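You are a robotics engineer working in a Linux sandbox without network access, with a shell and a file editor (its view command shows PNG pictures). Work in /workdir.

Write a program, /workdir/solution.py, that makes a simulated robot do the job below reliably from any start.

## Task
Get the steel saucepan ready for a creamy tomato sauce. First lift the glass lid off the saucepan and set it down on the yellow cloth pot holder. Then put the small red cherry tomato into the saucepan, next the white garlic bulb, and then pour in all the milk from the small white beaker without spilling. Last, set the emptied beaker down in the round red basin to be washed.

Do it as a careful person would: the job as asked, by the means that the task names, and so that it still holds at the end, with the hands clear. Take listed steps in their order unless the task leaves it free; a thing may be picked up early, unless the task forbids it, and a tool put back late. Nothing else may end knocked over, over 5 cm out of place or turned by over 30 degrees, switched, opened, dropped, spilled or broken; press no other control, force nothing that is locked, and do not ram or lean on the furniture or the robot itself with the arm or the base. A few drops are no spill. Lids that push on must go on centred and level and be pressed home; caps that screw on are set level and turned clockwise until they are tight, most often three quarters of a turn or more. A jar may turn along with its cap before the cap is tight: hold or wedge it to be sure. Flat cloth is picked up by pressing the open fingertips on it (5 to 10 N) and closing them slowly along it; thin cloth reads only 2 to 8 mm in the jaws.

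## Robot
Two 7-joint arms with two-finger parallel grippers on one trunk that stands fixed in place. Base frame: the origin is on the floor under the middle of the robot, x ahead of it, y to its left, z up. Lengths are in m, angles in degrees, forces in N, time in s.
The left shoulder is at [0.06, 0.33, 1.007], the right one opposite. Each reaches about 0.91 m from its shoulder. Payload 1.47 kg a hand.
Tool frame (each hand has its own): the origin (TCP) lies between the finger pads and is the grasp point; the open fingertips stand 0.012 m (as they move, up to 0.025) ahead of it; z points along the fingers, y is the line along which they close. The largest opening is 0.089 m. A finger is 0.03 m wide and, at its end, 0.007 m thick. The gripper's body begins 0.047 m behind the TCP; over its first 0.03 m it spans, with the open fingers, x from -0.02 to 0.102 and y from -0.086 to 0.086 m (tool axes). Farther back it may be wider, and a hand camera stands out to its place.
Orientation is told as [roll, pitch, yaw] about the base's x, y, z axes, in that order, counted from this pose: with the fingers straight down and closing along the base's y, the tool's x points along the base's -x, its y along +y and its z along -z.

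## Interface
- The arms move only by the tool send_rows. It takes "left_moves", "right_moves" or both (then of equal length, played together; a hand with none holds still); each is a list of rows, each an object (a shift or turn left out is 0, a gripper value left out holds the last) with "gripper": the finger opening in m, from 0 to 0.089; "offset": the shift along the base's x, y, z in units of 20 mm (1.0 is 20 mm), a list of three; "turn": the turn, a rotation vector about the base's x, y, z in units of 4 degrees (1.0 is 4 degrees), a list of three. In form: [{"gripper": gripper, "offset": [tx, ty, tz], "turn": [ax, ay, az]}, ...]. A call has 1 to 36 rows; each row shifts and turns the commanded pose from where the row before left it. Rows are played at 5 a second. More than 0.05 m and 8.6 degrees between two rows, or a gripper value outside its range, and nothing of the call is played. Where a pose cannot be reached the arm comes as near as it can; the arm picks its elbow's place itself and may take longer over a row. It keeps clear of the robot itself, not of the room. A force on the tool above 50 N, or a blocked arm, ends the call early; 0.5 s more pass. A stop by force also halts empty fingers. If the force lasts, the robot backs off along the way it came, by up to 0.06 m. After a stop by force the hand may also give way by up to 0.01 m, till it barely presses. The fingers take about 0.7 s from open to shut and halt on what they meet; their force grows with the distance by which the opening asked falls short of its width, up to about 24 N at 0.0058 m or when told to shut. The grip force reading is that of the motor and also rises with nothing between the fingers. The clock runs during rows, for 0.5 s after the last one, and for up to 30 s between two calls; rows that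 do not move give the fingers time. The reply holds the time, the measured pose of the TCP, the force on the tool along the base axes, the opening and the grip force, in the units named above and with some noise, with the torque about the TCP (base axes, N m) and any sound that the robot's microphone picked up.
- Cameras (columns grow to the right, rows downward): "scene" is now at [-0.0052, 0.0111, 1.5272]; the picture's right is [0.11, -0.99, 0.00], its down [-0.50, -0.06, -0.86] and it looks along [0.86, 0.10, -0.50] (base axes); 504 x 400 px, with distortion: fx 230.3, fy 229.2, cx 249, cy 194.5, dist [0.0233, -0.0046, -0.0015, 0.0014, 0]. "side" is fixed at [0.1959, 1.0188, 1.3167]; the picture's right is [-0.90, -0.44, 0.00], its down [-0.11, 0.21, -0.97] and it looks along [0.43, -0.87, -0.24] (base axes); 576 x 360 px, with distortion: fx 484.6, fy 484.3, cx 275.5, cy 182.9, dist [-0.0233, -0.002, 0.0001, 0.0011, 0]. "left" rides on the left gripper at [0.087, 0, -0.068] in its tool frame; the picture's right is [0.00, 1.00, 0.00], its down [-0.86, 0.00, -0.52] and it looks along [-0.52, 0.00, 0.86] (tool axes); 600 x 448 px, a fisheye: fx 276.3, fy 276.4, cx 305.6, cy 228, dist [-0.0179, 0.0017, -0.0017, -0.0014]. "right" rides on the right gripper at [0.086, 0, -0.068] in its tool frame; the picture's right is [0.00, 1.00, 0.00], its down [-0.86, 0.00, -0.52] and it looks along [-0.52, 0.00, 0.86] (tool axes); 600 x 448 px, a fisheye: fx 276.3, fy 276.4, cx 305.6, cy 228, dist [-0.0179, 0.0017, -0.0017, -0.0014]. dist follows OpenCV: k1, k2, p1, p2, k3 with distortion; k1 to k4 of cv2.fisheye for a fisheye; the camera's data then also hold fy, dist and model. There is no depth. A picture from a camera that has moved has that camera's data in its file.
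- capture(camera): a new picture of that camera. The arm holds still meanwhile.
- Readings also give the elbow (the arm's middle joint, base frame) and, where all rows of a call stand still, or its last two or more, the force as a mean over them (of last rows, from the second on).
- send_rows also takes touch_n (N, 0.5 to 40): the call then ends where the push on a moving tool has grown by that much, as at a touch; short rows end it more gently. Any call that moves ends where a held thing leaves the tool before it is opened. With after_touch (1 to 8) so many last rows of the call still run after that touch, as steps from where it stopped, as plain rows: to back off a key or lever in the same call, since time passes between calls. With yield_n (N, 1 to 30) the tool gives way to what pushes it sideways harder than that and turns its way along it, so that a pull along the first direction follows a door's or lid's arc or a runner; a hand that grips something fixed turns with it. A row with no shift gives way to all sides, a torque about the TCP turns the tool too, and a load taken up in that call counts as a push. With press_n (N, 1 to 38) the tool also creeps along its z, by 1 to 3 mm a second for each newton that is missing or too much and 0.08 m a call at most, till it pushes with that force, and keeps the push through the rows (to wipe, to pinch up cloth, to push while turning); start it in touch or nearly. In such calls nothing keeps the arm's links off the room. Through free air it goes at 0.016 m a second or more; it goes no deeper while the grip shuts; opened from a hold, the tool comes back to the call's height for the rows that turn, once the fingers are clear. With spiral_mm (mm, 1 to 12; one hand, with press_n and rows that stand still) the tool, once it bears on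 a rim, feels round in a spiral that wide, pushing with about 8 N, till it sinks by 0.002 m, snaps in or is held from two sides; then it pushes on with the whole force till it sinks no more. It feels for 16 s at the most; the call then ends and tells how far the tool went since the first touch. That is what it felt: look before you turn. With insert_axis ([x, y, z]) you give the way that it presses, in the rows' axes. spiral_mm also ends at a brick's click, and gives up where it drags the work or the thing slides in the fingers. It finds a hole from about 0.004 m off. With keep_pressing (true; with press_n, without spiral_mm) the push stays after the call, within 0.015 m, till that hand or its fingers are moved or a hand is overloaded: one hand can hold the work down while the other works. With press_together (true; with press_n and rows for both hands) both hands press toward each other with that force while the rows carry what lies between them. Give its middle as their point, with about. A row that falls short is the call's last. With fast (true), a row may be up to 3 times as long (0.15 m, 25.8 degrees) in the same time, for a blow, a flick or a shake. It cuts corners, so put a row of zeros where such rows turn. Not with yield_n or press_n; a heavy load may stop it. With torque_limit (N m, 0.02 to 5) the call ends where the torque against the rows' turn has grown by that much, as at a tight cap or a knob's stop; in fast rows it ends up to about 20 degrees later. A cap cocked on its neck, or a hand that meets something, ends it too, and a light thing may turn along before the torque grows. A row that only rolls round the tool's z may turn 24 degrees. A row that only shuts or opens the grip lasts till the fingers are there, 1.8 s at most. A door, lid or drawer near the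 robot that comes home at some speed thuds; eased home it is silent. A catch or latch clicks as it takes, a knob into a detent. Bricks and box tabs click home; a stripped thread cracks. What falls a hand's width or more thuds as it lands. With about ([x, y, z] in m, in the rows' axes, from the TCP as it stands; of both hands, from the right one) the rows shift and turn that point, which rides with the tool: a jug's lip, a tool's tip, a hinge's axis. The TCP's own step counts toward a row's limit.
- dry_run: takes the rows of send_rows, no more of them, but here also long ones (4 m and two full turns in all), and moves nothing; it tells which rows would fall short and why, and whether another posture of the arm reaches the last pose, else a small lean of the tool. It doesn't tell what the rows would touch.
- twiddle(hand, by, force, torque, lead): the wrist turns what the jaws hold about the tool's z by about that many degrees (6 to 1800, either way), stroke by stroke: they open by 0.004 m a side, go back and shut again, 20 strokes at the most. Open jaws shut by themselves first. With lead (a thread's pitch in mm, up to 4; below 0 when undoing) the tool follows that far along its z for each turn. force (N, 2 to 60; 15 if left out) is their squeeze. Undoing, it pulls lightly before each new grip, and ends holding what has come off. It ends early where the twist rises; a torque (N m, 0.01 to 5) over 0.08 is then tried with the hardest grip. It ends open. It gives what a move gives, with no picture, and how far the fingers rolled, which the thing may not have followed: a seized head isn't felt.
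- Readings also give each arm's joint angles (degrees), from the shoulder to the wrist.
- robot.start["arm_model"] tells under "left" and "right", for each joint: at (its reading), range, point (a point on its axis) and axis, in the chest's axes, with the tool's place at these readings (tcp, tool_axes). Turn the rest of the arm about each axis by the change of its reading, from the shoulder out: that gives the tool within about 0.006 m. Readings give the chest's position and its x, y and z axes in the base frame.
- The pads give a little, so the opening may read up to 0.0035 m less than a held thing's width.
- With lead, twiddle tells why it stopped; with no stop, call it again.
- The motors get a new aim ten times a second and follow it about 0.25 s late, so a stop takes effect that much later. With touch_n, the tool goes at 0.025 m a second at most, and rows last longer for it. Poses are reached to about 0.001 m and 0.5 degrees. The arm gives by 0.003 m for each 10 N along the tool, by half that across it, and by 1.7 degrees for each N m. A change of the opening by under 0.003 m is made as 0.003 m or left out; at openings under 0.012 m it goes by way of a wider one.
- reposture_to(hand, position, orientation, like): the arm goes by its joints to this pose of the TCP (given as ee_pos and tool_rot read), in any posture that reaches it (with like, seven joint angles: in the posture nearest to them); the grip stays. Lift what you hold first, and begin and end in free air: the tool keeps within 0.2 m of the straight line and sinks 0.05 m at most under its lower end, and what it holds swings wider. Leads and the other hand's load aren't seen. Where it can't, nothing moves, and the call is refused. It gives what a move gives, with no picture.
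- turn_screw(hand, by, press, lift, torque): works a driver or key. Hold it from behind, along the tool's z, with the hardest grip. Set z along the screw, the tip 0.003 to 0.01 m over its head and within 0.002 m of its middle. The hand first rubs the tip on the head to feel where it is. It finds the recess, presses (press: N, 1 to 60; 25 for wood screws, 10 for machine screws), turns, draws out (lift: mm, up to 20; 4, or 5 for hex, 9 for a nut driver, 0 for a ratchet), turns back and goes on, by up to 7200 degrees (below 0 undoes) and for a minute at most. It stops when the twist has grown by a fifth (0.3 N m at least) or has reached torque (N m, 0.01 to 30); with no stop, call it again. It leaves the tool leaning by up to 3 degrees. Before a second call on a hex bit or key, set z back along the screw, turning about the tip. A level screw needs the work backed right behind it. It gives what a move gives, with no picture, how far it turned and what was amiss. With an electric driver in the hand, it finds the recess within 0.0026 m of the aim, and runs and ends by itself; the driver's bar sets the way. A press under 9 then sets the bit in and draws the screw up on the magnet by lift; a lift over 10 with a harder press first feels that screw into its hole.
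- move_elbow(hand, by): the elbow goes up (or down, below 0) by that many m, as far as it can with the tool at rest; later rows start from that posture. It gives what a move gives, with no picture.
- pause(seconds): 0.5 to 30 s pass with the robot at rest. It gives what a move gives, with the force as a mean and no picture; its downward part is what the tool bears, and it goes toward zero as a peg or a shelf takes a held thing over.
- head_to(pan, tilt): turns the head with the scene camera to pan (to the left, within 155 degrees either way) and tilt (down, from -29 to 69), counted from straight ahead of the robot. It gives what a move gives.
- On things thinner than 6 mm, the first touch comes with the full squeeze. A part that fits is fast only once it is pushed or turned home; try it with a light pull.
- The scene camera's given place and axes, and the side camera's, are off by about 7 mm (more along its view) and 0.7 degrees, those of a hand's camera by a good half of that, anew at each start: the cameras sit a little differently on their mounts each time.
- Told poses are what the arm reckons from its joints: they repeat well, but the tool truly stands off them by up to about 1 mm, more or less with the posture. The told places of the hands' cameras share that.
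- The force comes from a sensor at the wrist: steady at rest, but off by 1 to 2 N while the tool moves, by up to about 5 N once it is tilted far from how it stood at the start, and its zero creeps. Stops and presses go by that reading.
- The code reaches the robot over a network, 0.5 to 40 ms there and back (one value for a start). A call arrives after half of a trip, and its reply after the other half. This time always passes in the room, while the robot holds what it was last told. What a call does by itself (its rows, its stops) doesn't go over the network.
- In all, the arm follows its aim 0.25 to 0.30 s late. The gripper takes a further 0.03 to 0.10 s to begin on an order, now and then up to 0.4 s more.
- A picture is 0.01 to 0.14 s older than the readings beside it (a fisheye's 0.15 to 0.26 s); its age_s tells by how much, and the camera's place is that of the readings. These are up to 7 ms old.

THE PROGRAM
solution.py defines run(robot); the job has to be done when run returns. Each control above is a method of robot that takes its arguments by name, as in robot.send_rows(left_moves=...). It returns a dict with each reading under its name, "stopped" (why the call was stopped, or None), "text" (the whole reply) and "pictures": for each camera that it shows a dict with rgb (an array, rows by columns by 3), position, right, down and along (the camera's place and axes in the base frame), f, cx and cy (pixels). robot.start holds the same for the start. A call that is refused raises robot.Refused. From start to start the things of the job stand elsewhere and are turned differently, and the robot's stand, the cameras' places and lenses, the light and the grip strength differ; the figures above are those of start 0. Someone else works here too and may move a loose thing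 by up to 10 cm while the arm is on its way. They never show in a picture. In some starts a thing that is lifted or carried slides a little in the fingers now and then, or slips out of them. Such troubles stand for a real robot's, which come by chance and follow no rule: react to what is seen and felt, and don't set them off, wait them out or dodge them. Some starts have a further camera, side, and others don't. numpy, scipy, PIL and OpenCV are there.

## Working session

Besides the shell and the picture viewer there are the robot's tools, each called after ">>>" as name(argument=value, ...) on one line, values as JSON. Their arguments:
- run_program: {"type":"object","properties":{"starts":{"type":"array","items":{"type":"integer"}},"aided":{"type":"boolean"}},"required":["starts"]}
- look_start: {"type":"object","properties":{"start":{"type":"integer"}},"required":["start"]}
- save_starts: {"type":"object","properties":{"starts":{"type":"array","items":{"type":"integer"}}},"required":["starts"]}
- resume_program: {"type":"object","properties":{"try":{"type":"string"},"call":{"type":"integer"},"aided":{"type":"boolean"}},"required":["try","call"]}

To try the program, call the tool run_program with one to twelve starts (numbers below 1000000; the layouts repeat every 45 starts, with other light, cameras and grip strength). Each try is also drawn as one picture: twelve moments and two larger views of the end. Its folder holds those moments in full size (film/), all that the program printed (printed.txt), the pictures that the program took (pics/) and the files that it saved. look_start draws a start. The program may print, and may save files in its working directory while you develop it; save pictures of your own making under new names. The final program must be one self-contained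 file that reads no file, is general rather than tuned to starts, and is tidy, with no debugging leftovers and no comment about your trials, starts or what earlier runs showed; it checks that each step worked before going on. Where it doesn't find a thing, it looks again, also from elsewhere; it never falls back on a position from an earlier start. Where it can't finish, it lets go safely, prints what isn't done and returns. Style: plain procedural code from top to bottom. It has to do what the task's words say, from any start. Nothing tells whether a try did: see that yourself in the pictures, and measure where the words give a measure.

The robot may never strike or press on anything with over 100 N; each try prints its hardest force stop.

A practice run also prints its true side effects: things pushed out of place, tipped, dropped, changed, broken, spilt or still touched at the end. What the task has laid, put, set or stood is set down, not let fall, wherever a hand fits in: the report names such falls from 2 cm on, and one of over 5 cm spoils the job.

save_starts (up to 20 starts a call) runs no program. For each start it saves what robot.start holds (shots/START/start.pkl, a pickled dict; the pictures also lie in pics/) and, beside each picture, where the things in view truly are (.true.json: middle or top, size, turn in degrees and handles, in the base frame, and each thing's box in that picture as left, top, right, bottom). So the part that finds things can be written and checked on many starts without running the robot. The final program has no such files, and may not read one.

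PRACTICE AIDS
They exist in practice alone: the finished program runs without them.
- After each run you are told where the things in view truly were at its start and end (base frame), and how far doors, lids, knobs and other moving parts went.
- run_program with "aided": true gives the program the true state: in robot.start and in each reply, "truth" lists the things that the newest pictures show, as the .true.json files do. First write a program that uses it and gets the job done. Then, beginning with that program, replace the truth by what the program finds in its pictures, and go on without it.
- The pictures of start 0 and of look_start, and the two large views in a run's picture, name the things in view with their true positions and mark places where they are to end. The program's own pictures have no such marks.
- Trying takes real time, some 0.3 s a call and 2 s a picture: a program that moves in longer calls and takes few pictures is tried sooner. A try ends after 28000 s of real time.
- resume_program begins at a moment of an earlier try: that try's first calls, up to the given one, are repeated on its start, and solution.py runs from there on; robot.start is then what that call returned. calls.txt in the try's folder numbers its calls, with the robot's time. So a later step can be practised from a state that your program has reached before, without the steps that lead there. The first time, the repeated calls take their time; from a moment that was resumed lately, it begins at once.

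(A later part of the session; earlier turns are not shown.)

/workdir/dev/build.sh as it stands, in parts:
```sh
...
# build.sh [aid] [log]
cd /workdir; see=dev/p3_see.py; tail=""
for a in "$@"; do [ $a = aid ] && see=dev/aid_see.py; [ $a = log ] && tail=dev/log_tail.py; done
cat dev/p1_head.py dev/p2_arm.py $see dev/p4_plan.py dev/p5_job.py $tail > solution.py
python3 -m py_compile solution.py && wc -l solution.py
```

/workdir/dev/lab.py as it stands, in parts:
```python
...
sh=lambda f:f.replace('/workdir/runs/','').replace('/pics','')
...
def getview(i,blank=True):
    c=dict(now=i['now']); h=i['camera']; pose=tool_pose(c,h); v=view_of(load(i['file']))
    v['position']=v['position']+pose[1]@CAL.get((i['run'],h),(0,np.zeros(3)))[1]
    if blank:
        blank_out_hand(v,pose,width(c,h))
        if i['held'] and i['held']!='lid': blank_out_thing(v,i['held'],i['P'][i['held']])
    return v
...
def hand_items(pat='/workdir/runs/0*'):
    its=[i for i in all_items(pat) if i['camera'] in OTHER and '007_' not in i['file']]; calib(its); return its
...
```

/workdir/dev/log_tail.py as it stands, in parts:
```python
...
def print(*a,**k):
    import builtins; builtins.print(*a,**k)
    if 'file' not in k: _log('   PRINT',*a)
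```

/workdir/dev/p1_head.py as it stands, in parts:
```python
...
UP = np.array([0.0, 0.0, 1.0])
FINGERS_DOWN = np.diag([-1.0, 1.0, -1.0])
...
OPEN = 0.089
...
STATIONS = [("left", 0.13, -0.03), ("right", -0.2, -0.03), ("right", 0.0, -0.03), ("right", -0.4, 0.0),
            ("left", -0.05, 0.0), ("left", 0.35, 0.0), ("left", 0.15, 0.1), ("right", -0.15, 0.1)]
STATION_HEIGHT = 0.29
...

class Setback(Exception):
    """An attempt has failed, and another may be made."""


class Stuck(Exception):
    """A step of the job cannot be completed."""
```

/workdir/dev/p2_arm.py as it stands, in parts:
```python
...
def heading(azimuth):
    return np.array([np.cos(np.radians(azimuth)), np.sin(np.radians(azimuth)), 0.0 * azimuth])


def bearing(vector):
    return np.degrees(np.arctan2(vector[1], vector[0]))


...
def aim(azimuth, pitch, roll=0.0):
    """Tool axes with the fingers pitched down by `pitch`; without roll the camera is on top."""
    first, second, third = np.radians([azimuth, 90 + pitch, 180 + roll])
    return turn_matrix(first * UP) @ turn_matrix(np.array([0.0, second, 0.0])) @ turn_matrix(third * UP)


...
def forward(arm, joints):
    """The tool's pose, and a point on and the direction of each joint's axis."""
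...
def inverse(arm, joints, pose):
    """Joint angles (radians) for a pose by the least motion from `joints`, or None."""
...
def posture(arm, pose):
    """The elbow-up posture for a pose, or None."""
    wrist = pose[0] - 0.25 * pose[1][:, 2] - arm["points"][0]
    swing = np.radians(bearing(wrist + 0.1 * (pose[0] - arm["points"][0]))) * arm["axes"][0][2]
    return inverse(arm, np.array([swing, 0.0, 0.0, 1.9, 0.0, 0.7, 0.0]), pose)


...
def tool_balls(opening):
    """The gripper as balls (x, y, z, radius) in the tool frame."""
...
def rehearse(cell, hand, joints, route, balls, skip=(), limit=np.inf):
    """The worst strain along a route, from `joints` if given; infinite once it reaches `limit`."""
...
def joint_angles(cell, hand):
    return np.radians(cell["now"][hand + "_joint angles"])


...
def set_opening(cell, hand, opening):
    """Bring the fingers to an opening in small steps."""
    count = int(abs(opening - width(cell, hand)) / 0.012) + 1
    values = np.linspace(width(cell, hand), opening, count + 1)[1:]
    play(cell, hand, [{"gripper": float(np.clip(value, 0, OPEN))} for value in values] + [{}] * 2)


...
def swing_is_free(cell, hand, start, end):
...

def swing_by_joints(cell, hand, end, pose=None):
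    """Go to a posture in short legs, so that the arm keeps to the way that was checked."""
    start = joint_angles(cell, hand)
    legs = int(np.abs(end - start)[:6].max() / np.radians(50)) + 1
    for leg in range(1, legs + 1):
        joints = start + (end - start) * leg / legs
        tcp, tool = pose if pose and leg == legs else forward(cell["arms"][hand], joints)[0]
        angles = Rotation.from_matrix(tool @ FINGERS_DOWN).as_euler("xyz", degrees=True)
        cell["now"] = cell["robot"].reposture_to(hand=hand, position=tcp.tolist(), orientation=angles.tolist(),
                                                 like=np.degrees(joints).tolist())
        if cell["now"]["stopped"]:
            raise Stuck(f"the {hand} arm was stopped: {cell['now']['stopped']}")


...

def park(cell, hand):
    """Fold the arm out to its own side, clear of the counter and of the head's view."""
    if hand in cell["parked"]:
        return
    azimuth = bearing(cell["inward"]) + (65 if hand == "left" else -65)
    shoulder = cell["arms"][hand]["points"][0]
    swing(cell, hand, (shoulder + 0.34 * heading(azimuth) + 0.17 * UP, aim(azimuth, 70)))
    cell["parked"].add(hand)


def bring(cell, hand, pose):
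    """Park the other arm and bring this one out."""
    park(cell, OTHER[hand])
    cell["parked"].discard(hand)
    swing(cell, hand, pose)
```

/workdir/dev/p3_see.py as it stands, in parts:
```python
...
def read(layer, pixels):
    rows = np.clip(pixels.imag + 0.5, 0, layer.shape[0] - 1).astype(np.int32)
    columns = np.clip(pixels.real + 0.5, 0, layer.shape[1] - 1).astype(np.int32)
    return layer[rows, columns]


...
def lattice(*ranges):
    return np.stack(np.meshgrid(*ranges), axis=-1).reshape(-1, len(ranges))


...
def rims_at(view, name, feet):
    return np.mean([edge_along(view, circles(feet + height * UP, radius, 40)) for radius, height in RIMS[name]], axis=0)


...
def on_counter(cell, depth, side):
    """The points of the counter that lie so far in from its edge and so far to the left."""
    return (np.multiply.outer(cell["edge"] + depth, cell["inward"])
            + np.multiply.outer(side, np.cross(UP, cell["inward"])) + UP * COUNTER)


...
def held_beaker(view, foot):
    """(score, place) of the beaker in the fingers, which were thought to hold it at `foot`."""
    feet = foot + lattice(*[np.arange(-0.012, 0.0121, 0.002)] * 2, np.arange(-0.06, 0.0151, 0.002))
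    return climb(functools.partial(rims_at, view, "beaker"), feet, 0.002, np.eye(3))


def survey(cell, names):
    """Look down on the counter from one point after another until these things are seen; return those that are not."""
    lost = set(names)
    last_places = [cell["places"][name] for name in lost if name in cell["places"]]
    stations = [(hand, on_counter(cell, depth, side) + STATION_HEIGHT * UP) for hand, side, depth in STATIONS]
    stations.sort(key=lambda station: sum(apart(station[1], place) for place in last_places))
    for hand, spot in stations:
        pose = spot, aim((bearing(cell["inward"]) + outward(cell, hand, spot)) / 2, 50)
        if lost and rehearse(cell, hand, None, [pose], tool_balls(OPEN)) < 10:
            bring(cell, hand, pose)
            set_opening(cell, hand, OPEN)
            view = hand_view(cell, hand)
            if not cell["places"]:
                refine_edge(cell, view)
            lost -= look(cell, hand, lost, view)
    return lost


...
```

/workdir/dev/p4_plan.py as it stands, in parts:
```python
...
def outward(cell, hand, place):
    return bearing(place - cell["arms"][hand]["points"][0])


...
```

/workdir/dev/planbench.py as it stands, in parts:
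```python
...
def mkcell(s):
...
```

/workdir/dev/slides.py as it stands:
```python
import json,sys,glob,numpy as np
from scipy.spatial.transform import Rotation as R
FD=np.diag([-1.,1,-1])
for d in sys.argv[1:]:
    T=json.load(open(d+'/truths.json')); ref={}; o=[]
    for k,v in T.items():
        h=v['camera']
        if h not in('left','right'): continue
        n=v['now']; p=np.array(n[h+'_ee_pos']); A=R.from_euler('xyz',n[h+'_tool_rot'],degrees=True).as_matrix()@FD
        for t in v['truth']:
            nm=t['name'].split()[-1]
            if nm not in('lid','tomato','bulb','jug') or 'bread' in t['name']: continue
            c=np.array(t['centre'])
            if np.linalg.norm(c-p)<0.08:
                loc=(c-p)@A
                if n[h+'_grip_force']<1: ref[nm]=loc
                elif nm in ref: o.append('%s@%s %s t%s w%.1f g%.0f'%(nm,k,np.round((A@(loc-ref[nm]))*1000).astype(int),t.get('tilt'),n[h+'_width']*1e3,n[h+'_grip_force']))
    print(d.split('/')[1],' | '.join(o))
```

>>> run_program(starts=[41,4,14,72,70,84], aided=true)

```text
start 41: the program ran to its end; ended at 302 s after 126 calls; force stops 0; side effects: none; picture: runs/013_start41/film.png
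truly, at the start (base frame, m): saucepan lid middle [0.73, 0.22, 1.015], turned 0.0 degrees; yellow pot holder middle [0.769, -0.305, 0.905], its own corners [[0.847, -0.382, 0.903], [0.847, -0.381, 0.909], [0.662, -0.309, 0.909], [0.661, -0.313, 0.903]], 58% lying open; cherry tomato middle [0.587, -0.202, 0.914], turned -49.0 degrees; saucepan middle [0.73, 0.303, 0.949], turned 90.0 degrees; garlic bulb middle [0.596, -0.101, 0.926], turned -151.0 degrees; milk jug middle [0.605, 0.002, 0.943], turned -168.0 degrees; enamel basin middle [0.855, -0.064, 0.936], turned -83.0 degrees
truly, at the end (base frame, m): saucepan lid middle [0.776, -0.304, 0.939], turned -9.0 degrees; yellow pot holder middle [0.769, -0.305, 0.905], its own corners [[0.847, -0.382, 0.903], [0.847, -0.381, 0.909], [0.662, -0.309, 0.909], [0.661, -0.313, 0.903]], 58% lying open; cherry tomato middle [0.67, 0.246, 0.918], turned -64.0 degrees; saucepan middle [0.73, 0.303, 0.949], turned 90.0 degrees; garlic bulb middle [0.743, 0.258, 0.931], turned -110.0 degrees; milk jug middle [0.855, -0.064, 0.947], turned 162.0 degrees; enamel basin middle [0.855, -0.064, 0.936], turned -83.0 degrees
truly, parts that move: cooker front left knob turns from 0 (shut) to 160 (open) degrees: 0 at the start, 0 to 0 on the way, 0 at the end; bread bin lid turns from 0 (shut) to 78 (open) degrees: -0 at the start, -0 to -0 on the way, -0 at the end; cooker back left knob turns from 0 (shut) to 160 (open) degrees: 0 at the start, 0 to 0 on the way, 0 at the end; microwave stop button slides from 0 (shut) to 2 (open) mm: -0 at the start, -0 to -0 on the way, -0 at the end; microwave door turns from 0 (shut) to 100 (open) degrees: 0 at the start, 0 to 0 on the way, 0 at the end; cooker gas cock turns from 0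 (shut) to 90 (open) degrees: 90 at the start, 90 to 90 on the way, 90 at the end; cooker back right knob turns from 0 (shut) to 160 (open) degrees: 0 at the start, 0 to 0 on the way, 0 at the end; cooker front right knob turns from 0 (shut) to 160 (open) degrees: 0 at the start, 0 to 0 on the way, 0 at the end

start 4: the program ran to its end; ended at 350 s after 142 calls; force stops 0; side effects: none; picture: runs/013_start4/film.png
truly, at the start (base frame, m): saucepan lid middle [0.68, 0.32, 1.015], turned 0.0 degrees; yellow pot holder middle [0.719, -0.205, 0.905], its own corners [[0.797, -0.282, 0.903], [0.797, -0.281, 0.909], [0.612, -0.209, 0.909], [0.611, -0.213, 0.903]], 58% lying open; cherry tomato middle [0.584, -0.257, 0.914], turned 20.0 degrees; saucepan middle [0.68, 0.403, 0.949], turned 90.0 degrees; garlic bulb middle [0.584, 0.059, 0.926], turned 174.0 degrees; milk jug middle [0.547, 0.168, 0.943], turned 101.0 degrees; enamel basin middle [0.777, 0.028, 0.936], turned 174.0 degrees
truly, at the end (base frame, m): saucepan lid middle [0.724, -0.202, 0.939], turned -58.0 degrees; yellow pot holder middle [0.719, -0.205, 0.905], its own corners [[0.797, -0.282, 0.903], [0.797, -0.281, 0.909], [0.612, -0.209, 0.909], [0.611, -0.213, 0.903]], 58% lying open; cherry tomato middle [0.634, 0.284, 0.919], turned 132.0 degrees; saucepan middle [0.68, 0.403, 0.949], turned 90.0 degrees; garlic bulb middle [0.731, 0.327, 0.931], turned -178.0 degrees; milk jug middle [0.794, 0.023, 0.947], turned 88.0 degrees; enamel basin middle [0.777, 0.028, 0.936], turned 174.0 degrees; cooker back left knob middle [0.45, -0.636, 0.833], turned to 0.0 degrees (shut 0.0, open 160.0); cooker back right knob middle [0.45, -0.753, 0.833], turned to 0.0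 degrees (shut 0.0, open 160.0); cooker front left knob middle [0.45, -0.52, 0.833], turned to 0.0 degrees (shut 0.0, open 160.0)
truly, parts that move: cooker front left knob turns from 0 (shut) to 160 (open) degrees: 0 at the start, 0 to 0 on the way, 0 at the end; cooker back left knob turns from 0 (shut) to 160 (open) degrees: 0 at the start, 0 to 0 on the way, 0 at the end; cooker back right knob turns from 0 (shut) to 160 (open) degrees: 0 at the start, 0 to 0 on the way, 0 at the end; microwave stop button slides from 0 (shut) to 2 (open) mm: -0 at the start, -0 to -0 on the way, -0 at the end; microwave start button slides from 0 (shut) to 2 (open) mm: -0 at the start, -0 to -0 on the way, -0 at the end; cooker gas cock turns from 0 (shut) to 90 (open) degrees: 90 at the start, 90 to 90 on the way, 90 at the end; bread bin lid turns from 0 (shut) to 78 (open) degrees: -0 at the start, -0 to -0 on the way, -0 at the end; right grocery cupboard door turns from 0 (shut) to 100 (open) degrees: 0 at the start, 0 to 0 on the way, 0 at the end

start 14: the program ran to its end; ended at 303 s after 128 calls; force stops 0; side effects: none; picture: runs/013_start14/film.png
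truly, at the start (base frame, m): saucepan lid middle [0.361, 0.601, 1.015], turned 45.0 degrees; yellow pot holder middle [0.759, 0.257, 0.905], its own corners [[0.869, 0.258, 0.903], [0.868, 0.259, 0.909], [0.687, 0.179, 0.909], [0.688, 0.175, 0.903]], 58% lying open; cherry tomato middle [0.643, 0.156, 0.914], turned -171.0 degrees; saucepan middle [0.302, 0.66, 0.949], turned 135.0 degrees; garlic bulb middle [0.504, 0.281, 0.926], turned -146.0 degrees; milk jug middle [0.397, 0.367, 0.943], turned 45.0 degrees; enamel basin middle [0.631, 0.484, 0.936], turned -37.0 degrees
truly, at the end (base frame, m): saucepan lid middle [0.758, 0.256, 0.939], turned -3.0 degrees; yellow pot holder middle [0.759, 0.257, 0.905], its own corners [[0.869, 0.258, 0.903], [0.868, 0.259, 0.909], [0.687, 0.179, 0.909], [0.688, 0.175, 0.903]], 58% lying open; cherry tomato middle [0.334, 0.658, 0.919], turned -171.0 degrees; saucepan middle [0.302, 0.66, 0.949], turned 135.0 degrees; garlic bulb middle [0.359, 0.624, 0.931], turned -100.0 degrees; milk jug middle [0.646, 0.485, 0.947], turned 32.0 degrees; enamel basin middle [0.631, 0.484, 0.936], turned -37.0 degrees; bread bin lid middle [-0.031, 1.021, 1.016], turned to -0.0 degrees (shut 0.0, open 78.0)
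truly, parts that move: bread bin lid turns from 0 (shut) to 78 (open) degrees: -0 at the start, -0 to -0 on the way, -0 at the end; microwave door turns from 0 (shut) to 100 (open) degrees: 0 at the start, 0 to 0 on the way, 0 at the end; microwave stop button slides from 0 (shut) to 2 (open) mm: -0 at the start, -0 to -0 on the way, -0 at the end; microwave start button slides from 0 (shut) to 2 (open) mm: -0 at the start, -0 to -0 on the way, -0 at the end; microwave time dial turns from 0 (shut) to 330 (open) degrees: -0 at the start, -0 to -0 on the way, -0 at the end; cooker front left knob turns from 0 (shut) to 160 (open) degrees: 0 at the start, 0 to 0 on the way, 0 at the end; cooker gas cock turns from 0 (shut) to 90 (open) degrees: 90 at the start, 90 to 90 on the way, 90 at the end; right grocery cupboard door turns from 0 (shut) to 100 (open) degrees: 0 at the start, 0 to 0 on the way, 0 at the end

start 72: the program ran to its end; ended at 43 s after 21 calls; force stops 0; side effects: none; picture: runs/013_start72/film.png
truly, at the start (base frame, m): saucepan lid middle [0.636, -0.325, 1.015], turned -45.0 degrees; yellow pot holder middle [0.293, -0.724, 0.905], its own corners [[0.294, -0.834, 0.903], [0.294, -0.833, 0.909], [0.214, -0.652, 0.909], [0.211, -0.653, 0.903]], 58% lying open; cherry tomato middle [0.181, -0.608, 0.914], turned 106.0 degrees; saucepan middle [0.695, -0.266, 0.949], turned 45.0 degrees; garlic bulb middle [0.364, -0.404, 0.926], turned 76.0 degrees; milk jug middle [0.445, -0.361, 0.943], turned -45.0 degrees; enamel basin middle [0.502, -0.573, 0.936], turned -45.0 degrees
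truly, at the end (base frame, m): saucepan lid middle [0.636, -0.325, 1.015], turned -45.0 degrees; yellow pot holder middle [0.293, -0.724, 0.905], its own corners [[0.294, -0.834, 0.903], [0.294, -0.833, 0.909], [0.214, -0.652, 0.909], [0.211, -0.653, 0.903]], 58% lying open; cherry tomato middle [0.181, -0.608, 0.914], turned 106.0 degrees; saucepan middle [0.695, -0.266, 0.949], turned 45.0 degrees; garlic bulb middle [0.364, -0.404, 0.926], turned 76.0 degrees; milk jug middle [0.445, -0.361, 0.943], turned -45.0 degrees; enamel basin middle [0.502, -0.573, 0.936], turned -45.0 degrees; cooker front left knob middle [-0.12, -0.757, 0.833], turned to 0.0 degrees (shut 0.0, open 160.0); cooker back left knob middle [-0.202, -0.839, 0.833], turned to 0.0 degrees (shut 0.0, open 160.0)
truly, parts that move: cooker front left knob turns from 0 (shut) to 160 (open) degrees: 0 at the start, 0 to 0 on the way, 0 at the end; cooker back left knob turns from 0 (shut) to 160 (open) degrees: 0 at the start, 0 to 0 on the way, 0 at the end
Giving up: it found no way there; nothing moved. Not done: the lid to the cloth, the tomato to the pan, the garlic to the pan, the beaker to the basin, the milk.

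start 70: the program ran to its end; ended at 428 s after 181 calls; force stops 0; side effects: none; picture: runs/013_start70/film.png
truly, at the start (base frame, m): saucepan lid middle [0.73, 0.17, 1.015], turned 0.0 degrees; yellow pot holder middle [0.769, -0.355, 0.905], its own corners [[0.847, -0.432, 0.903], [0.847, -0.431, 0.909], [0.662, -0.359, 0.909], [0.661, -0.363, 0.903]], 58% lying open; cherry tomato middle [0.601, -0.292, 0.914], turned 137.0 degrees; saucepan middle [0.73, 0.253, 0.949], turned 90.0 degrees; garlic bulb middle [0.62, -0.107, 0.926], turned 71.0 degrees; milk jug middle [0.607, -0.005, 0.943], turned -113.0 degrees; enamel basin middle [0.858, -0.119, 0.936], turned -89.0 degrees
truly, at the end (base frame, m): saucepan lid middle [0.774, -0.348, 0.939], turned -18.0 degrees; yellow pot holder middle [0.769, -0.355, 0.905], its own corners [[0.847, -0.432, 0.903], [0.847, -0.431, 0.909], [0.662, -0.359, 0.909], [0.661, -0.363, 0.903]], 58% lying open; cherry tomato middle [0.774, 0.203, 0.919], turned 18.0 degrees; saucepan middle [0.73, 0.253, 0.949], turned 90.0 degrees; garlic bulb middle [0.698, 0.133, 0.924], turned -119.0 degrees; milk jug middle [0.861, -0.12, 0.947], turned -112.0 degrees; enamel basin middle [0.858, -0.119, 0.936], turned -89.0 degrees
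truly, parts that move: cooker front left knob turns from 0 (shut) to 160 (open) degrees: 0 at the start, 0 to 0 on the way, 0 at the end; bread bin lid turns from 0 (shut) to 78 (open) degrees: -0 at the start, -0 to -0 on the way, -0 at the end; cooker gas cock turns from 0 (shut) to 90 (open) degrees: 90 at the start, 90 to 90 on the way, 90 at the end; microwave door turns from 0 (shut) to 100 (open) degrees: 0 at the start, 0 to 0 on the way, 0 at the end; cooker back left knob turns from 0 (shut) to 160 (open) degrees: 0 at the start, 0 to 0 on the way, 0 at the end
Trying again: the beaker sits badly in the fingers.

start 84: the program ran to its end; ended at 357 s after 148 calls; force stops 0; side effects: none; picture: runs/013_start84/film.png
truly, at the start (base frame, m): saucepan lid middle [0.68, 0.17, 1.015], turned 0.0 degrees; yellow pot holder middle [0.719, -0.355, 0.905], its own corners [[0.797, -0.432, 0.903], [0.797, -0.431, 0.909], [0.612, -0.359, 0.909], [0.611, -0.363, 0.903]], 58% lying open; cherry tomato middle [0.559, -0.34, 0.914], turned 22.0 degrees; saucepan middle [0.68, 0.253, 0.949], turned 90.0 degrees; garlic bulb middle [0.581, -0.118, 0.926], turned 134.0 degrees; milk jug middle [0.57, 0.01, 0.943], turned 0.0 degrees; enamel basin middle [0.788, -0.094, 0.936], turned -79.0 degrees
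truly, at the end (base frame, m): saucepan lid middle [0.717, -0.35, 0.939], turned -32.0 degrees; yellow pot holder middle [0.719, -0.355, 0.905], its own corners [[0.797, -0.432, 0.903], [0.797, -0.431, 0.909], [0.612, -0.359, 0.909], [0.611, -0.363, 0.903]], 58% lying open; cherry tomato middle [0.737, 0.184, 0.919], turned -124.0 degrees; saucepan middle [0.68, 0.253, 0.949], turned 90.0 degrees; garlic bulb middle [0.721, 0.139, 0.931], turned 142.0 degrees; milk jug middle [0.807, -0.087, 0.947], turned -25.0 degrees; enamel basin middle [0.788, -0.094, 0.936], turned -79.0 degrees; cooker front left knob middle [0.45, -0.67, 0.833], turned to 0.0 degrees (shut 0.0, open 160.0); cooker back left knob middle [0.45, -0.786, 0.833], turned to 0.0 degrees (shut 0.0, open 160.0)
truly, parts that move: cooker front left knob turns from 0 (shut) to 160 (open) degrees: 0 at the start, 0 to 0 on the way, 0 at the end; cooker back left knob turns from 0 (shut) to 160 (open) degrees: 0 at the start, 0 to 0 on the way, 0 at the end; bread bin lid turns from 0 (shut) to 78 (open) degrees: -0 at the start, -0 to -0 on the way, -0 at the end; microwave door turns from 0 (shut) to 100 (open) degrees: 0 at the start, 0 to 0 on the way, 0 at the end; cooker gas cock turns from 0 (shut) to 90 (open) degrees: 90 at the start, 90 to 90 on the way, 90 at the end; right grocery cupboard door turns from 0 (shut) to 100 (open) degrees: 0 at the start, 0 to 0 on the way, 0 at the end
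```

```bash
cd /workdir; cut -c1-330 runs/013_start72/log.txt | tail -12; tail -3 runs/013_start72/calls.txt | cut -c1-400; echo; grep -nE "seat|PRINT|plan" runs/013_start70/log.txt | cut -c1-200; cat /tmp/pb.txt | cut -c1-220
```

```text
12 repost l 0 {} t 26.3 [0.3787, 0.446, 1.1766] [0.2, 20.3, -160.2] w 0.0889 0.2 F [0.0, -1.0, 0.7] [0.15, 0.07, 0.08] q [-19, -40, 0, 123, 0, 76, 0]  
13 repost r 0 {} t 27.7 [0.1066, -0.5976, 1.1941] [-0.8, 29.9, 100.9] w 0.0889 0.1 F [-0.1, -0.2, 0.0] [0.01, -0.03, 0.02] q [-78, -59, -1, 133, 0, 76, -1]  
14 repost r 0 {} t 32.6 [0.202, -0.4931, 1.1899] [0.1, 39.8, 133.2] w 0.0889 0.0 F [0.1, -0.5, 0.4] [0.04, 0.04, 0.04] q [-4, -50, -7, 121, 152, -77, -145]  
15 send_r r 3 {} t 33.8 [0.202, -0.4933, 1.19] [0.1, 39.8, 133.2] w 0.0889 0.0 F [0.2, -0.5, 0.2] [0.03, 0.03, 0.05] q [-4, -50, -7, 121, 152, -77, -145]  
16 capture right
   look right ['cloth'] cam 0.83 basin 1.11[0.502, -0.574, 0.9] | cloth 2.94[0.299, -0.72, 0.9] | beaker 0.96[0.447, -0.361, 0.9] | tomato 1.13[0.184, -0.608, 0.9] | garlic 1.22[0.364, -0.406, 0.9]
   plan ('lid', 'cloth', []) (('right', 45, 1), None) edge 0.510 az -45.1
   PRINT Giving up: it found no way there; nothing moved. Not done: the lid to the cloth, the tomato to the pan, the garlic to the pan, the beaker to the basin, the milk.
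18 repost r 0 {} t 38.1 [0.1785, -0.6735, 1.3579] [-75.5, 76.8, 35.8] w 0.0889 0.0 F [-0.1, -0.4, 0.1] [-0.03, 0.0, 0.07] q [-30, -48, -5, 122, 113, -39, -108]  
19 repost r 0 {} t 39.7 [0.1741, -0.7064, 1.4735] [-155.8, 75.9, -35.4] w 0.0889 0.1 F [0.3, -0.6, 0.4] [-0.03, 0.04, 0.04] q [-55, -45, -4, 123, 71, -2, -69]  
20 repost r 0 {} t 41.4 [0.1474, -0.7392, 1.3629] [-14.4, 69.5, 104.1] w 0.0889 0.1 F [0.1, -0.8, 0.1] [0.0, 0.03, 0.08] q [-81, -42, -3, 123, 36, 37, -34]  
21 repost r 0 {} t 42.9 [-0.0568, -0.6488, 1.1766] [-0.2, 20.1, 69.9] w 0.0889 0.0 F [0.2, 0.1, 0.2] [0.01, 0.03, 0.0] q [-111, -40, 0, 123, 0, 77, 0]  
18 39.7 s reposture_to
19 41.4 s reposture_to
20 42.9 s reposture_to

17:   plan ('lid', 'cloth', []) (('right', 38, 1), None) edge 0.557 az -0.7
46:   plan ('tomato', 'pan', []) (('right', 90, 0), array([0.60324445, 0.11112022, 0.9       ])) edge 0.557 az -0.7
74:   plan ('tomato', 'pan', []) (('left', 90, 0), None) edge 0.557 az -0.7
105:   plan ('garlic', 'pan', []) (('left', 76, 0), None) edge 0.557 az -0.7
133:   plan ('beaker', 'basin', []) (('right', 39, 1), None) edge 0.557 az -0.7
155:   seat 0.76 [-0. -0. -0.]
158:   seat 0.76 [ -1.  -1. -57.]
159:   PRINT Trying again: the beaker sits badly in the fingers.
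176:   plan ('beaker', 'basin', [('right', 39, 1)]) (('right', 39, -1), None) edge 0.557 az -0.7
198:   seat 0.76 [-0. -0. -0.]
201:   seat 0.78 [ 0. -0. -1.]
214:   seat 0.76 [ 5. -1.  6.]
0 lid r31- 1/2 > 1 s19 | tom r90 0/0 RELAY 0 s21 | tom l83 0/0 > 4 s23 | gar l76 0/1 > 6 s19 | bea l39+ 0/0 pour 0 s24 > 3 s19 g9 49s
1 lid r31+ 1/2 > 1 s18 | tom r90 0/0 RELAY 0 s25 | tom l83 0/1 > 4 s19 | gar l69 1/2 > 6 s20 | bea l39+ 0/0 pour 0 s23 > 2 s22 g16 70s
2 lid r45+ 0/1 > 0 s22 | tom r90 0/0 RELAY 1 s24 | tom l83 2/2 > 4 s18 | gar l76 0/0 > 6 s16 | bea r39+ 0/0 pour 0 s26 > 1 s24 g18 49s
3 lid r31- 1/2 > 1 s19 | tom r90 0/0 RELAY 0 s29 | tom l76 0/0 > 4 s24 | gar l83 1/0 > 6 s21 | bea l39- 0/0 pour 0 s23 > 1 s23 g16 74s
4 lid l31- 0/1 > 1 s20 | tom r90 0/0 RELAY 0 s24 | tom l83 0/1 > 4 s19 | gar l83 0/0 > 6 s21 | bea l39- 0/0 pour 0 s21 > 1 s21 g16 37s
5 lid r38+ 1/2 > 0 s21 | tom l90 3/0 > 4 s21 | gar l83 0/0 > 6 s19 | bea r39- 0/0 pour 1 s23 > 2 s23 g17 25s
6 lid r31- 1/2 > 1 s18 | tom r90 0/0 RELAY 2 s31 | tom l90 3/3 > 4 s19 | gar l76 0/1 > 6 s15 | bea r39+ 0/0 pour 3 s20 > 2 s20 g17 48s
7 lid r38+ 1/2 > 0 s21 | tom r90 0/0 RELAY 1 s34 | tom l90 2/1 > 4 s19 | gar l83 0/0 > 6 s19 | bea r39- 0/0 pour 1 s23 > 1 s23 g18 49s
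8 lid r31+ 1/2 > 1 s18 | tom l76 0/1 > 4 s21 | gar l83 1/0 > 6 s21 | bea l39+ 0/0 pour 0 s24 > 1 s24 g16 30s
9 lid r38- 1/2 > 0 s21 | tom l76 0/1 > 4 s21 | gar l69 0/1 > 6 s19 | bea r39+ 0/0 pour 1 s23 > 1 s23 g16 19s
10 lid r38+ 1/2 > 0 s21 | tom l76 4/5 > 4 s12 | gar l83 0/0 > 6 s19 | bea r39- 0/0 pour 1 s23 > 2 s23 g17 20s
11 lid r38+ 1/2 > 0 s21 | tom l90 0/0 > 4 s24 | gar l69 4/5 > 6 s13 | bea r39+ 0/0 pour 1 s23 > 2 s23 g17 18s
12 lid r31- 1/2 > 1 s19 | tom l76 1/2 > 4 s19 | gar l83 1/1 > 6 s19 | bea l39+ 0/0 pour 0 s22 > 3 s20 g9 26s
13 lid r38- 1/2 > 0 s21 | tom l76 2/3 > 4 s16 | gar l83 0/1 > 6 s19 | bea r39+ 0/0 pour 1 s23 > 1 s23 g18 15s
14 lid l45+ 0/1 > 0 s31 | tom l90 0/0 > 4 s23 | gar l83 0/0 > 6 s42 | bea l39+ 1/0 pour 0 s36 > 1 s24 g16 23s
15 lid r31+ 1/2 > 1 s18 | tom r90 0/0 RELAY 1 s23 | tom l83 0/0 > 4 s22 | gar l83 0/1 > 6 s19 | bea l39+ 0/0 pour 0 s24 > 2 s23 g16 51s
16 lid r45+ 0/1 > 0 s22 | tom r90 0/0 RELAY 0 s34 | tom l76 1/2 > 4 s19 | gar l83 2/1 > 6 s16 | bea r39+ 0/0 pour 0 s26 > 1 s26 g16 29s
17 lid r38- 1/2 > 0 s21 | tom l83 0/1 > 4 s21 | gar l69 3/4 > 6 s14 | bea r39- 0/0 pour 1 s23 > 1 s23 g16 14s
18 lid r31- 1/2 > 1 s19 | tom r90 0/0 RELAY 1 s22 | tom l90 0/1 > 4 s21 | gar l83 0/0 > 6 s21 | bea l35+ 0/0 pour 0 s24 > 5 s16 g1 37s
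19 lid r38+ 1/2 > 0 s21 | tom r90 0/0 RELAY 2 s19 | tom l83 2/1 > 4 s24 | gar l83 0/1 > 6 s19 | bea r39+ 0/0 pour 1 s23 > 1 s23 g16 41s
20 lid r45- 0/1 > 0 s23 | tom l76 2/3 > 4 s16 | gar l83 3/1 > 6 s16 | bea r39- 0/0 pour 0 s26 > 1 s26 g16 15s
21 lid r38- 1/2 > 0 s21 | tom r90 0/0 RELAY 0 s29 | tom l76 0/1 > 4 s21 | gar l83 0/0 > 6 s19 | bea r39+ 0/0 pour 1 s23 > 1 s23 g16 26s
22 lid r38- 1/2 > 0 s21 | tom l76 0/1 > 4 s20 | gar r83 0/0 RELAY 0 s22 | gar l83 0/1 > 6 s19 | bea r35+ 0/0 pour 1 s22 > 8 s15 g-5 27s
23 lid r31- 1/2 > 1 s19 | tom l76 0/0 > 4 s20 | gar l83 0/0 > 6 s21 | bea l39+ 0/0 pour 0 s24 > 2 s23 g17 31s
```

View /workdir/runs/013_start70/film.png

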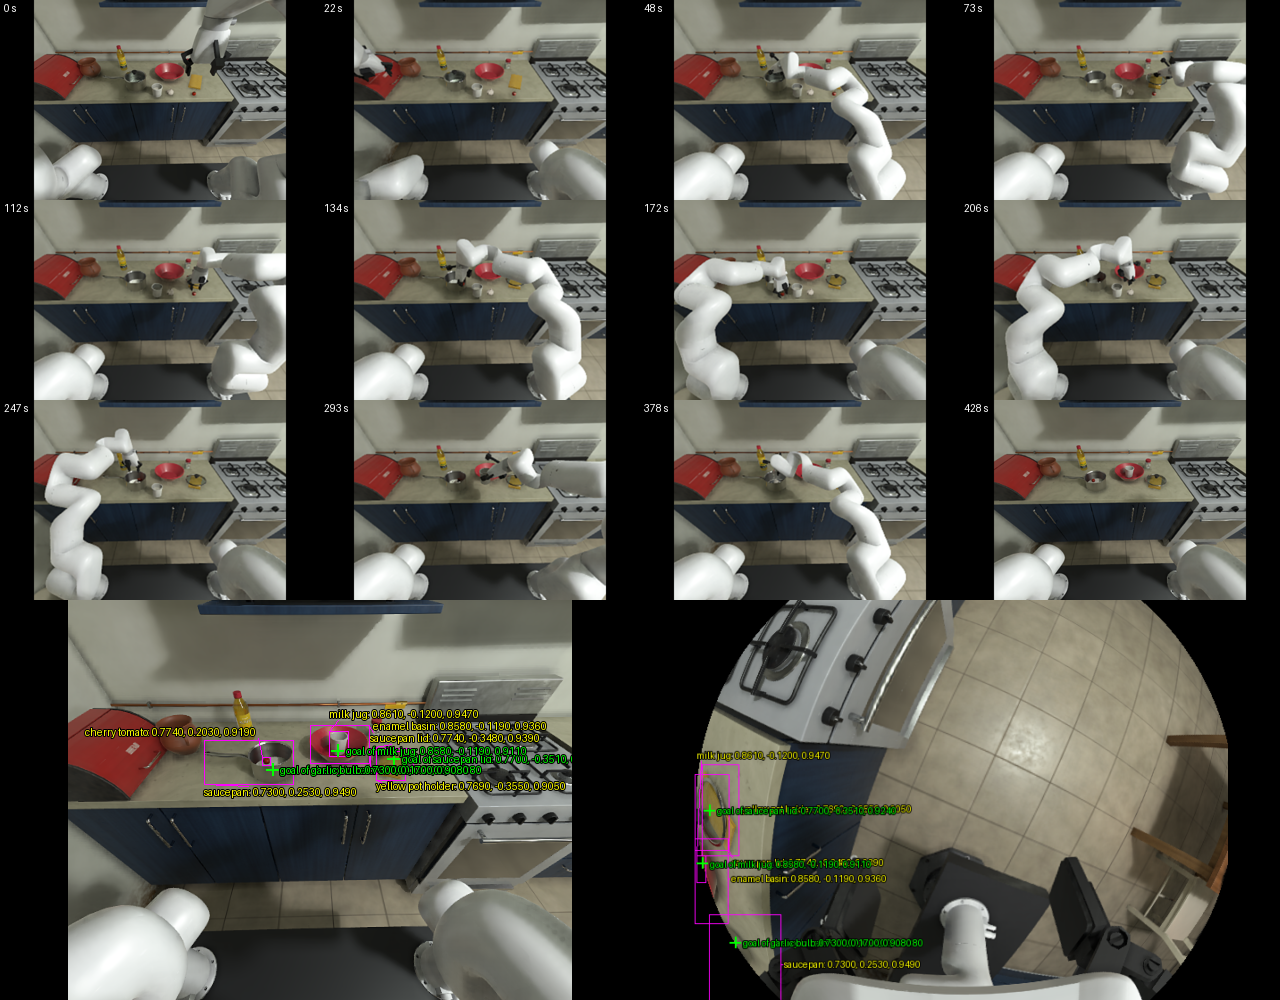

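```bash
cd /workdir; python3 dev/slides.py runs/013_start*; cat > /tmp/t.py <<'EOF'
exec(open('/workdir/dev/lab.py').read())
its=[i for i in hand_items() if i['held']=='beaker']; out=[]
for i in its:
    v=getview(i,False); P=i['P']['beaker']; pr=[]
    dzs=np.arange(-.06,.0151,.002)
    for dz in dzs:
        feet=P+lattice(*[np.arange(-0.008, 0.0081, 0.001)] * 2,[dz]); pr.append(rims_at(v,'beaker',feet).max())
    pr=np.array(pr); print(sh(i['file']),'near %.2f'%pr[dzs>-.008].max(),'far %.2f at %.0f'%(pr[dzs<-.014].max(),dzs[pr[dzs<-.014].argmax()]*1e3),'  within45 %.2f'%pr[(dzs<-.014)&(dzs>-.045)].max(), ' above %.2f'%pr[dzs>.009].max())
    if '013_start70' in i['file']: out.append(v['rgb'][...,::-1])
cv2.imwrite('/tmp/a.png',np.hstack(out[:2]))
EOF
python3 /tmp/t.py
```

```text
013_start14 lid@36 [ 1 -2 -8] t8 w39.9 g28 | tomato@62 [-1 -2  0] t21 w27.9 g4 | bulb@84 [-3 -2  2] t9 w54.4 g26 | jug@105 [ 0  1 -1] t0 w72.5 g28 | jug@107 [ 0  0 -1] t1 w72.5 g27 | jug@118 [1 1 3] t2 w70.8 g27
013_start4 lid@24 [1 1 0] t1 w40.3 g28 | tomato@76 [-5 -1 -5] t28 w28.1 g4 | bulb@98 [-4  0 -1] t8 w55.9 g28 | jug@120 [0 0 0] t0 w73.7 g28 | jug@122 [ 1 -1  0] t3 w73.0 g26 | jug@133 [ 2 -4  1] t4 w70.7 g27
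013_start41 lid@31 [-1  0 -2] t1 w40.9 g28 | tomato@58 [-1 -1  0] t14 w28.3 g4 | bulb@80 [0 0 0] t1 w54.3 g28 | jug@104 [ 0 -1 -1] t0 w72.4 g28 | jug@106 [ 0 -1 -1] t0 w72.4 g28 | jug@117 [ 0 -1  2] t2 w71.2 g23
013_start70 lid@30 [ 0  0 -1] t1 w40.3 g28 | tomato@79 [1 1 1] t28 w28.1 g3 | bulb@101 [-3  1  1] t4 w56.0 g27 | jug@125 [-1 -1 -1] t0 w73.3 g28 | jug@127 [-1 -1 -1] t0 w73.3 g28 | jug@159 [-1  0 -2] t0 w73.3 g28 | jug@161 [ 0  0 -2] t0 w73.3 g28 | jug@172 [ 3 -1  4] t3 w70.4 g24
013_start72 
013_start84 lid@31 [-1 -1 -6] t1 w40.7 g28 | tomato@79 [-1 -1 -1] t21 w28.1 g3 | bulb@101 [-4  1 -1] t1 w57.3 g27 | jug@126 [1 0 0] t0 w73.3 g28 | jug@128 [ 1  1 -1] t1 w73.3 g28 | jug@139 [4 2 0] t2 w71.0 g28
009_start14/114_left.png near 0.69 far 0.62 at -54   within45 0.48  above 0.44
009_start14/128_left.png near 0.73 far 0.41 at -26   within45 0.41  above 0.46
009_start22/159_right.png near 0.63 far 0.60 at -56   within45 0.55  above 0.40
009_start22/172_right.png near 0.67 far 0.44 at -20   within45 0.44  above 0.47
009_start4/160_left.png near 0.69 far 0.55 at -58   within45 0.49  above 0.47
009_start4/174_left.png near 0.75 far 0.42 at -20   within45 0.42  above 0.55
011_start1/141_left.png near 0.75 far 0.67 at -48   within45 0.53  above 0.39
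011_start1/154_left.png near 0.66 far 0.39 at -58   within45 0.36  above 0.56
011_start10/117_right.png near 0.72 far 0.61 at -52   within45 0.46  above 0.45
011_start10/141_right.png near 0.67 far 0.39 at -20   within45 0.39  above 0.55
011_start29/174_right.png near 0.68 far 0.68 at -52   within45 0.56  above 0.41
011_start29/188_right.png near 0.76 far 0.34 at -16   within45 0.34  above 0.46
011_start32/119_right.png near 0.76 far 0.54 at -58   within45 0.43  above 0.43
011_start32/133_right.png near 0.69 far 0.37 at -24   within45 0.37  above 0.50
011_start39/140_right.png near 0.68 far 0.59 at -52   within45 0.50  above 0.47
011_start39/153_right.png near 0.67 far 0.36 at -18   within45 0.36  above 0.47
011_start41/116_right.png near 0.52 far 0.68 at -60   within45 0.57  above 0.36
011_start42/145_right.png near 0.70 far 0.58 at -52   within45 0.44  above 0.46
011_start42/158_right.png near 0.69 far 0.35 at -16   within45 0.35  above 0.47
011_start43/141_left.png near 0.73 far 0.68 at -52   within45 0.56  above 0.37
011_start43/154_left.png near 0.70 far 0.42 at -22   within45 0.42  above 0.54
011_start51/139_left.png near 0.67 far 0.59 at -50   within45 0.46  above 0.43
011_start51/152_left.png near 0.65 far 0.38 at -18   within45 0.38  above 0.49
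011_start70/140_right.png near 0.70 far 0.59 at -54   within45 0.51  above 0.50
011_start70/153_right.png near 0.71 far 0.37 at -18   within45 0.37  above 0.51
011_start71/108_left.png near 0.73 far 0.64 at -50   within45 0.50  above 0.46
011_start71/133_left.png near 0.70 far 0.34 at -18   within45 0.34  above 0.49
011_start72/115_right.png near 0.73 far 0.61 at -54   within45 0.48  above 0.44
011_start72/129_right.png near 0.74 far 0.39 at -24   within45 0.39  above 0.48
013_start14/131_left.png near 0.72 far 0.64 at -52   within45 0.48  above 0.45
013_start14/134_left.png near 0.69 far 0.66 at -52   within45 0.55  above 0.42
013_start14/147_left.png near 0.67 far 0.37 at -18   within45 0.37  above 0.52
013_start4/147_left.png near 0.69 far 0.61 at -58   within45 0.45  above 0.41
013_start4/149_left.png near 0.73 far 0.59 at -60   within45 0.48  above 0.46
013_start4/163_left.png near 0.81 far 0.47 at -16   within45 0.47  above 0.57
013_start41/130_right.png near 0.66 far 0.54 at -50   within45 0.43  above 0.41
013_start41/132_right.png near 0.58 far 0.55 at -48   within45 0.41  above 0.33
013_start41/146_right.png near 0.63 far 0.28 at -16   within45 0.28  above 0.42
013_start70/153_right.png near 0.70 far 0.56 at -54   within45 0.43  above 0.38
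013_start70/155_right.png near 0.70 far 0.72 at -56   within45 0.57  above 0.38
013_start70/191_right.png near 0.72 far 0.59 at -52   within45 0.43  above 0.45
013_start70/193_right.png near 0.77 far 0.59 at -52   within45 0.46  above 0.47
013_start70/206_right.png near 0.68 far 0.39 at -20   within45 0.39  above 0.47
013_start84/154_right.png near 0.77 far 0.62 at -56   within45 0.48  above 0.41
013_start84/156_right.png near 0.77 far 0.68 at -54   within45 0.55  above 0.42
013_start84/169_right.png near 0.75 far 0.34 at -56   within45 0.32  above 0.56
```

View /tmp/a.png

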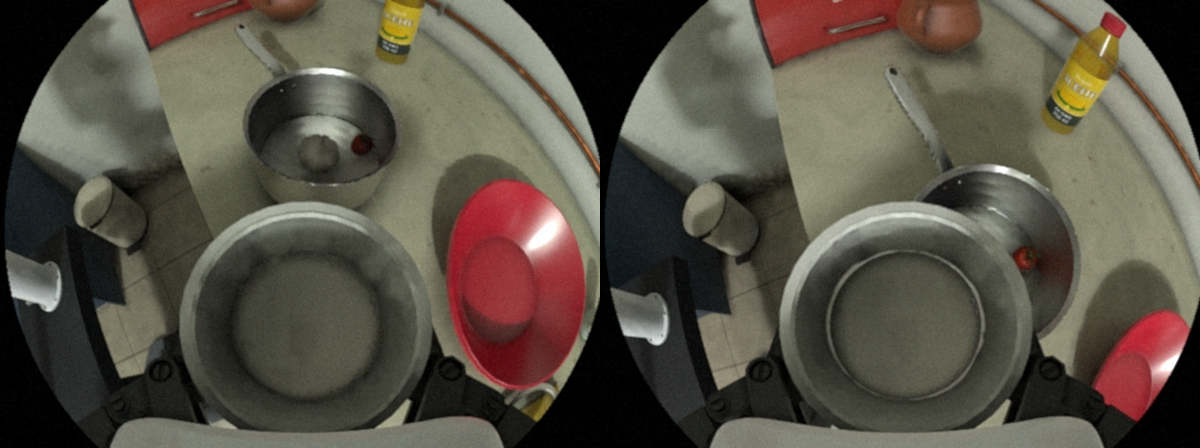

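```bash
cd /workdir; python3 - <<'EOF'
p='dev/p3_see.py'; s=open(p).read()
s=s.replace('np.arange(-0.06, 0.0151, 0.002))','np.arange(-0.034, 0.0101, 0.002))')
s=s.replace('''            bring(cell, hand, pose)
            set_opening(cell, hand, OPEN)
            view''','''            try:
                bring(cell, hand, pose)
            except Setback:
                continue
            set_opening(cell, hand, OPEN)
            view''')
open(p,'w').write(s)
p='dev/p1_head.py'; s=open(p).read()
a=s.index('class Setback')
s=s[:a]+'''class Stuck(Exception):
    """A step of the job cannot be completed."""


class Setback(Stuck):
    """An attempt has failed, and another may be made."""
'''
open(p,'w').write(s)
p='dev/p2_arm.py'; s=open(p).read()
s=s.replace('''    """The elbow-up posture for a pose, or None."""''','''    """The posture for a pose with the elbow up and the wrist not flipped over, or None."""''')
s=s.replace('''    return inverse(arm, np.array([swing, 0.0, 0.0, 1.9, 0.0, 0.7, 0.0]), pose)
''','''    for lean, bend in (0.0, 0.7), (-0.6, 1.3), (0.5, 0.3):
        joints = inverse(arm, np.array([swing, lean, 0.0, 1.9, 0.0, bend, 0.0]), pose)
        if joints is None or abs(joints[4]) < 1.9:
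            return joints
    return None
''')
a=s.index('def swing_by_joints'); b=s.index('def park(')
s=s[:a]+'''def swing_by_joints(cell, hand, end, leg_size):
    """Go to a posture in short legs, so that the arm keeps to the way that was checked; tell whether it got there."""
    start = joint_angles(cell, hand)
    legs = int(np.abs(end - start)[:6].max() / np.radians(leg_size)) + 1
    for joints in np.linspace(start, end, legs + 1)[1:]:
        tcp, tool = forward(cell["arms"][hand], joints)[0]
        angles = Rotation.from_matrix(tool @ FINGERS_DOWN).as_euler("xyz", degrees=True)
        try:
            cell["now"] = cell["robot"].reposture_to(hand=hand, position=tcp.tolist(), orientation=angles.tolist(),
                                                     like=np.degrees(joints).tolist())
        except cell["robot"].Refused:
            return False
        if cell["now"]["stopped"]:
            raise Setback(f"the {hand} arm was stopped: {cell['now']['stopped']}")
    return True


def swing(cell, hand, pose):
    """Take the empty hand to a pose in the elbow-up posture, lifting it on the way if need be."""
    end = posture(cell["arms"][hand], pose)
    for lift, leg_size in itertools.product((0.0, 0.1, 0.2, 0.35, 0.5), (50, 15)):
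        start, raised = joint_angles(cell, hand), np.array([0, lift, 0, 0, 0, 0, 0])
        way = [start, start - raised, end - raised, end] if lift else [start, end]
        if (all(swing_is_free(cell, hand, a, b) for a, b in zip(way, way[1:]))
                and all(swing_by_joints(cell, hand, joints, leg_size) for joints in way[1:])):
            return
    raise Setback(f"the {hand} arm has no free way")


'''+s[b:]
open(p,'w').write(s)
EOF
cat > /tmp/t.py <<'EOF'
import sys; sys.argv=['x']; __name__='x'
exec(open('/workdir/dev/planbench.py').read()); exec(open('/workdir/dev/p3_see.py').read())
for s in (0,1,14,26,27,44):
  c=mkcell(s); o=[]
  for de,da in ((0,0),(.025,2),(-.025,-2)):
    c2=dict(c,edge=c['edge']+de,inward=heading(bearing(c['inward'])+da))
    for hand,side,depth in STATIONS:
        spot=on_counter(c2,depth,side)+STATION_HEIGHT*UP; pose=spot, aim((bearing(c2["inward"]) + outward(c2, hand, spot)) / 2, 50)
        q=posture(c['arms'][hand],pose); o.append('%.0f(%s)'%(rehearse(c2,hand,None,[pose],tool_balls(OPEN)),None if q is None else '%.0f,%.0f'%tuple(np.degrees(q[4:6]))))
    o.append('\n  ')
  print(s,*o)
EOF
python3 /tmp/t.py; tail -n +25 /tmp/pb.txt | cut -c1-220
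```

```text
0 0(-14,47) 0(-9,47) 0(-20,47) 0(5,45) 0(-21,48) 0(1,45) 0(-11,43) 0(-11,43) 
   0(-13,46) 0(-9,45) 0(-20,46) 0(5,43) 0(-21,48) 0(2,44) 0(-10,43) 0(-10,43) 
   0(-14,47) 0(-9,50) 0(-21,48) 0(5,48) 0(-22,48) 0(1,46) 0(-11,43) 0(-11,43) 
  
1 0(-14,47) 0(-9,47) 0(-20,47) 0(5,45) 0(-21,48) 0(1,45) 0(-11,43) 0(-11,43) 
   0(-13,46) 0(-9,45) 0(-20,46) 0(5,43) 0(-21,48) 0(2,44) 0(-10,43) 0(-10,43) 
   0(-14,47) 0(-9,50) 0(-21,48) 0(5,48) 0(-22,48) 0(1,46) 0(-11,43) 0(-11,43) 
  
14 0(-10,77) 0(-3,45) 0(-10,52) 0(5,48) 0(-19,62) 0(15,67) 0(-3,56) inf(None) 
   0(-7,74) 0(-3,48) 2(-8,57) 1(4,54) 0(-18,61) 0(15,64) 0(-2,54) inf(None) 
   0(-14,81) 0(-4,43) 0(-12,49) 0(5,45) 0(-20,64) 0(16,71) 0(-4,59) inf(-3,64) 
  
26 0(-11,77) 0(-3,45) 0(-10,52) 0(5,48) 0(-19,62) 0(15,67) 0(-3,56) inf(None) 
   0(-7,74) 0(-3,48) 2(-8,57) 1(4,53) 0(-18,61) 0(15,64) 0(-2,54) inf(None) 
   0(-15,81) 0(-4,43) 0(-12,49) 0(5,45) 0(-20,64) 0(16,71) 0(-4,59) inf(-3,63) 
  
27 0(-6,46) 0(2,77) 0(-18,70) 0(18,64) inf(-9,65) 0(3,48) inf(None) 0(-3,56) 
   0(-6,48) 0(-0,72) 0(-17,64) 0(16,61) inf(None) 0(3,49) inf(None) 0(-4,52) 
   0(-6,45) 0(8,84) 0(-20,76) 0(19,68) 3(-10,58) 0(3,46) inf(None) 0(-3,61) 
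  
44 0(-11,77) 0(-3,45) 0(-10,52) 0(5,48) 0(-19,62) 0(15,67) 0(-3,56) inf(None) 
   0(-7,74) 0(-3,48) 2(-8,56) 1(4,53) 0(-18,61) 0(15,64) 0(-2,54) inf(None) 
   0(-15,81) 0(-4,43) 0(-12,49) 0(5,45) 0(-20,64) 0(16,71) 0(-4,59) inf(-3,63) 
  
24 lid r31+ 1/2 > 1 s18 | tom l76 0/1 > 4 s21 | gar l83 0/0 > 6 s20 | bea l39- 0/0 pour 0 s24 > 2 s21 g16 21s
25 lid r38+ 1/1 > 0 s22 | tom r90 0/0 RELAY 1 s19 | tom l76 1/1 > 4 s27 | gar l76 2/1 > 7 s11 | bea r39+ 0/0 pour 1 s21 > 3 s20 g16 26s
```

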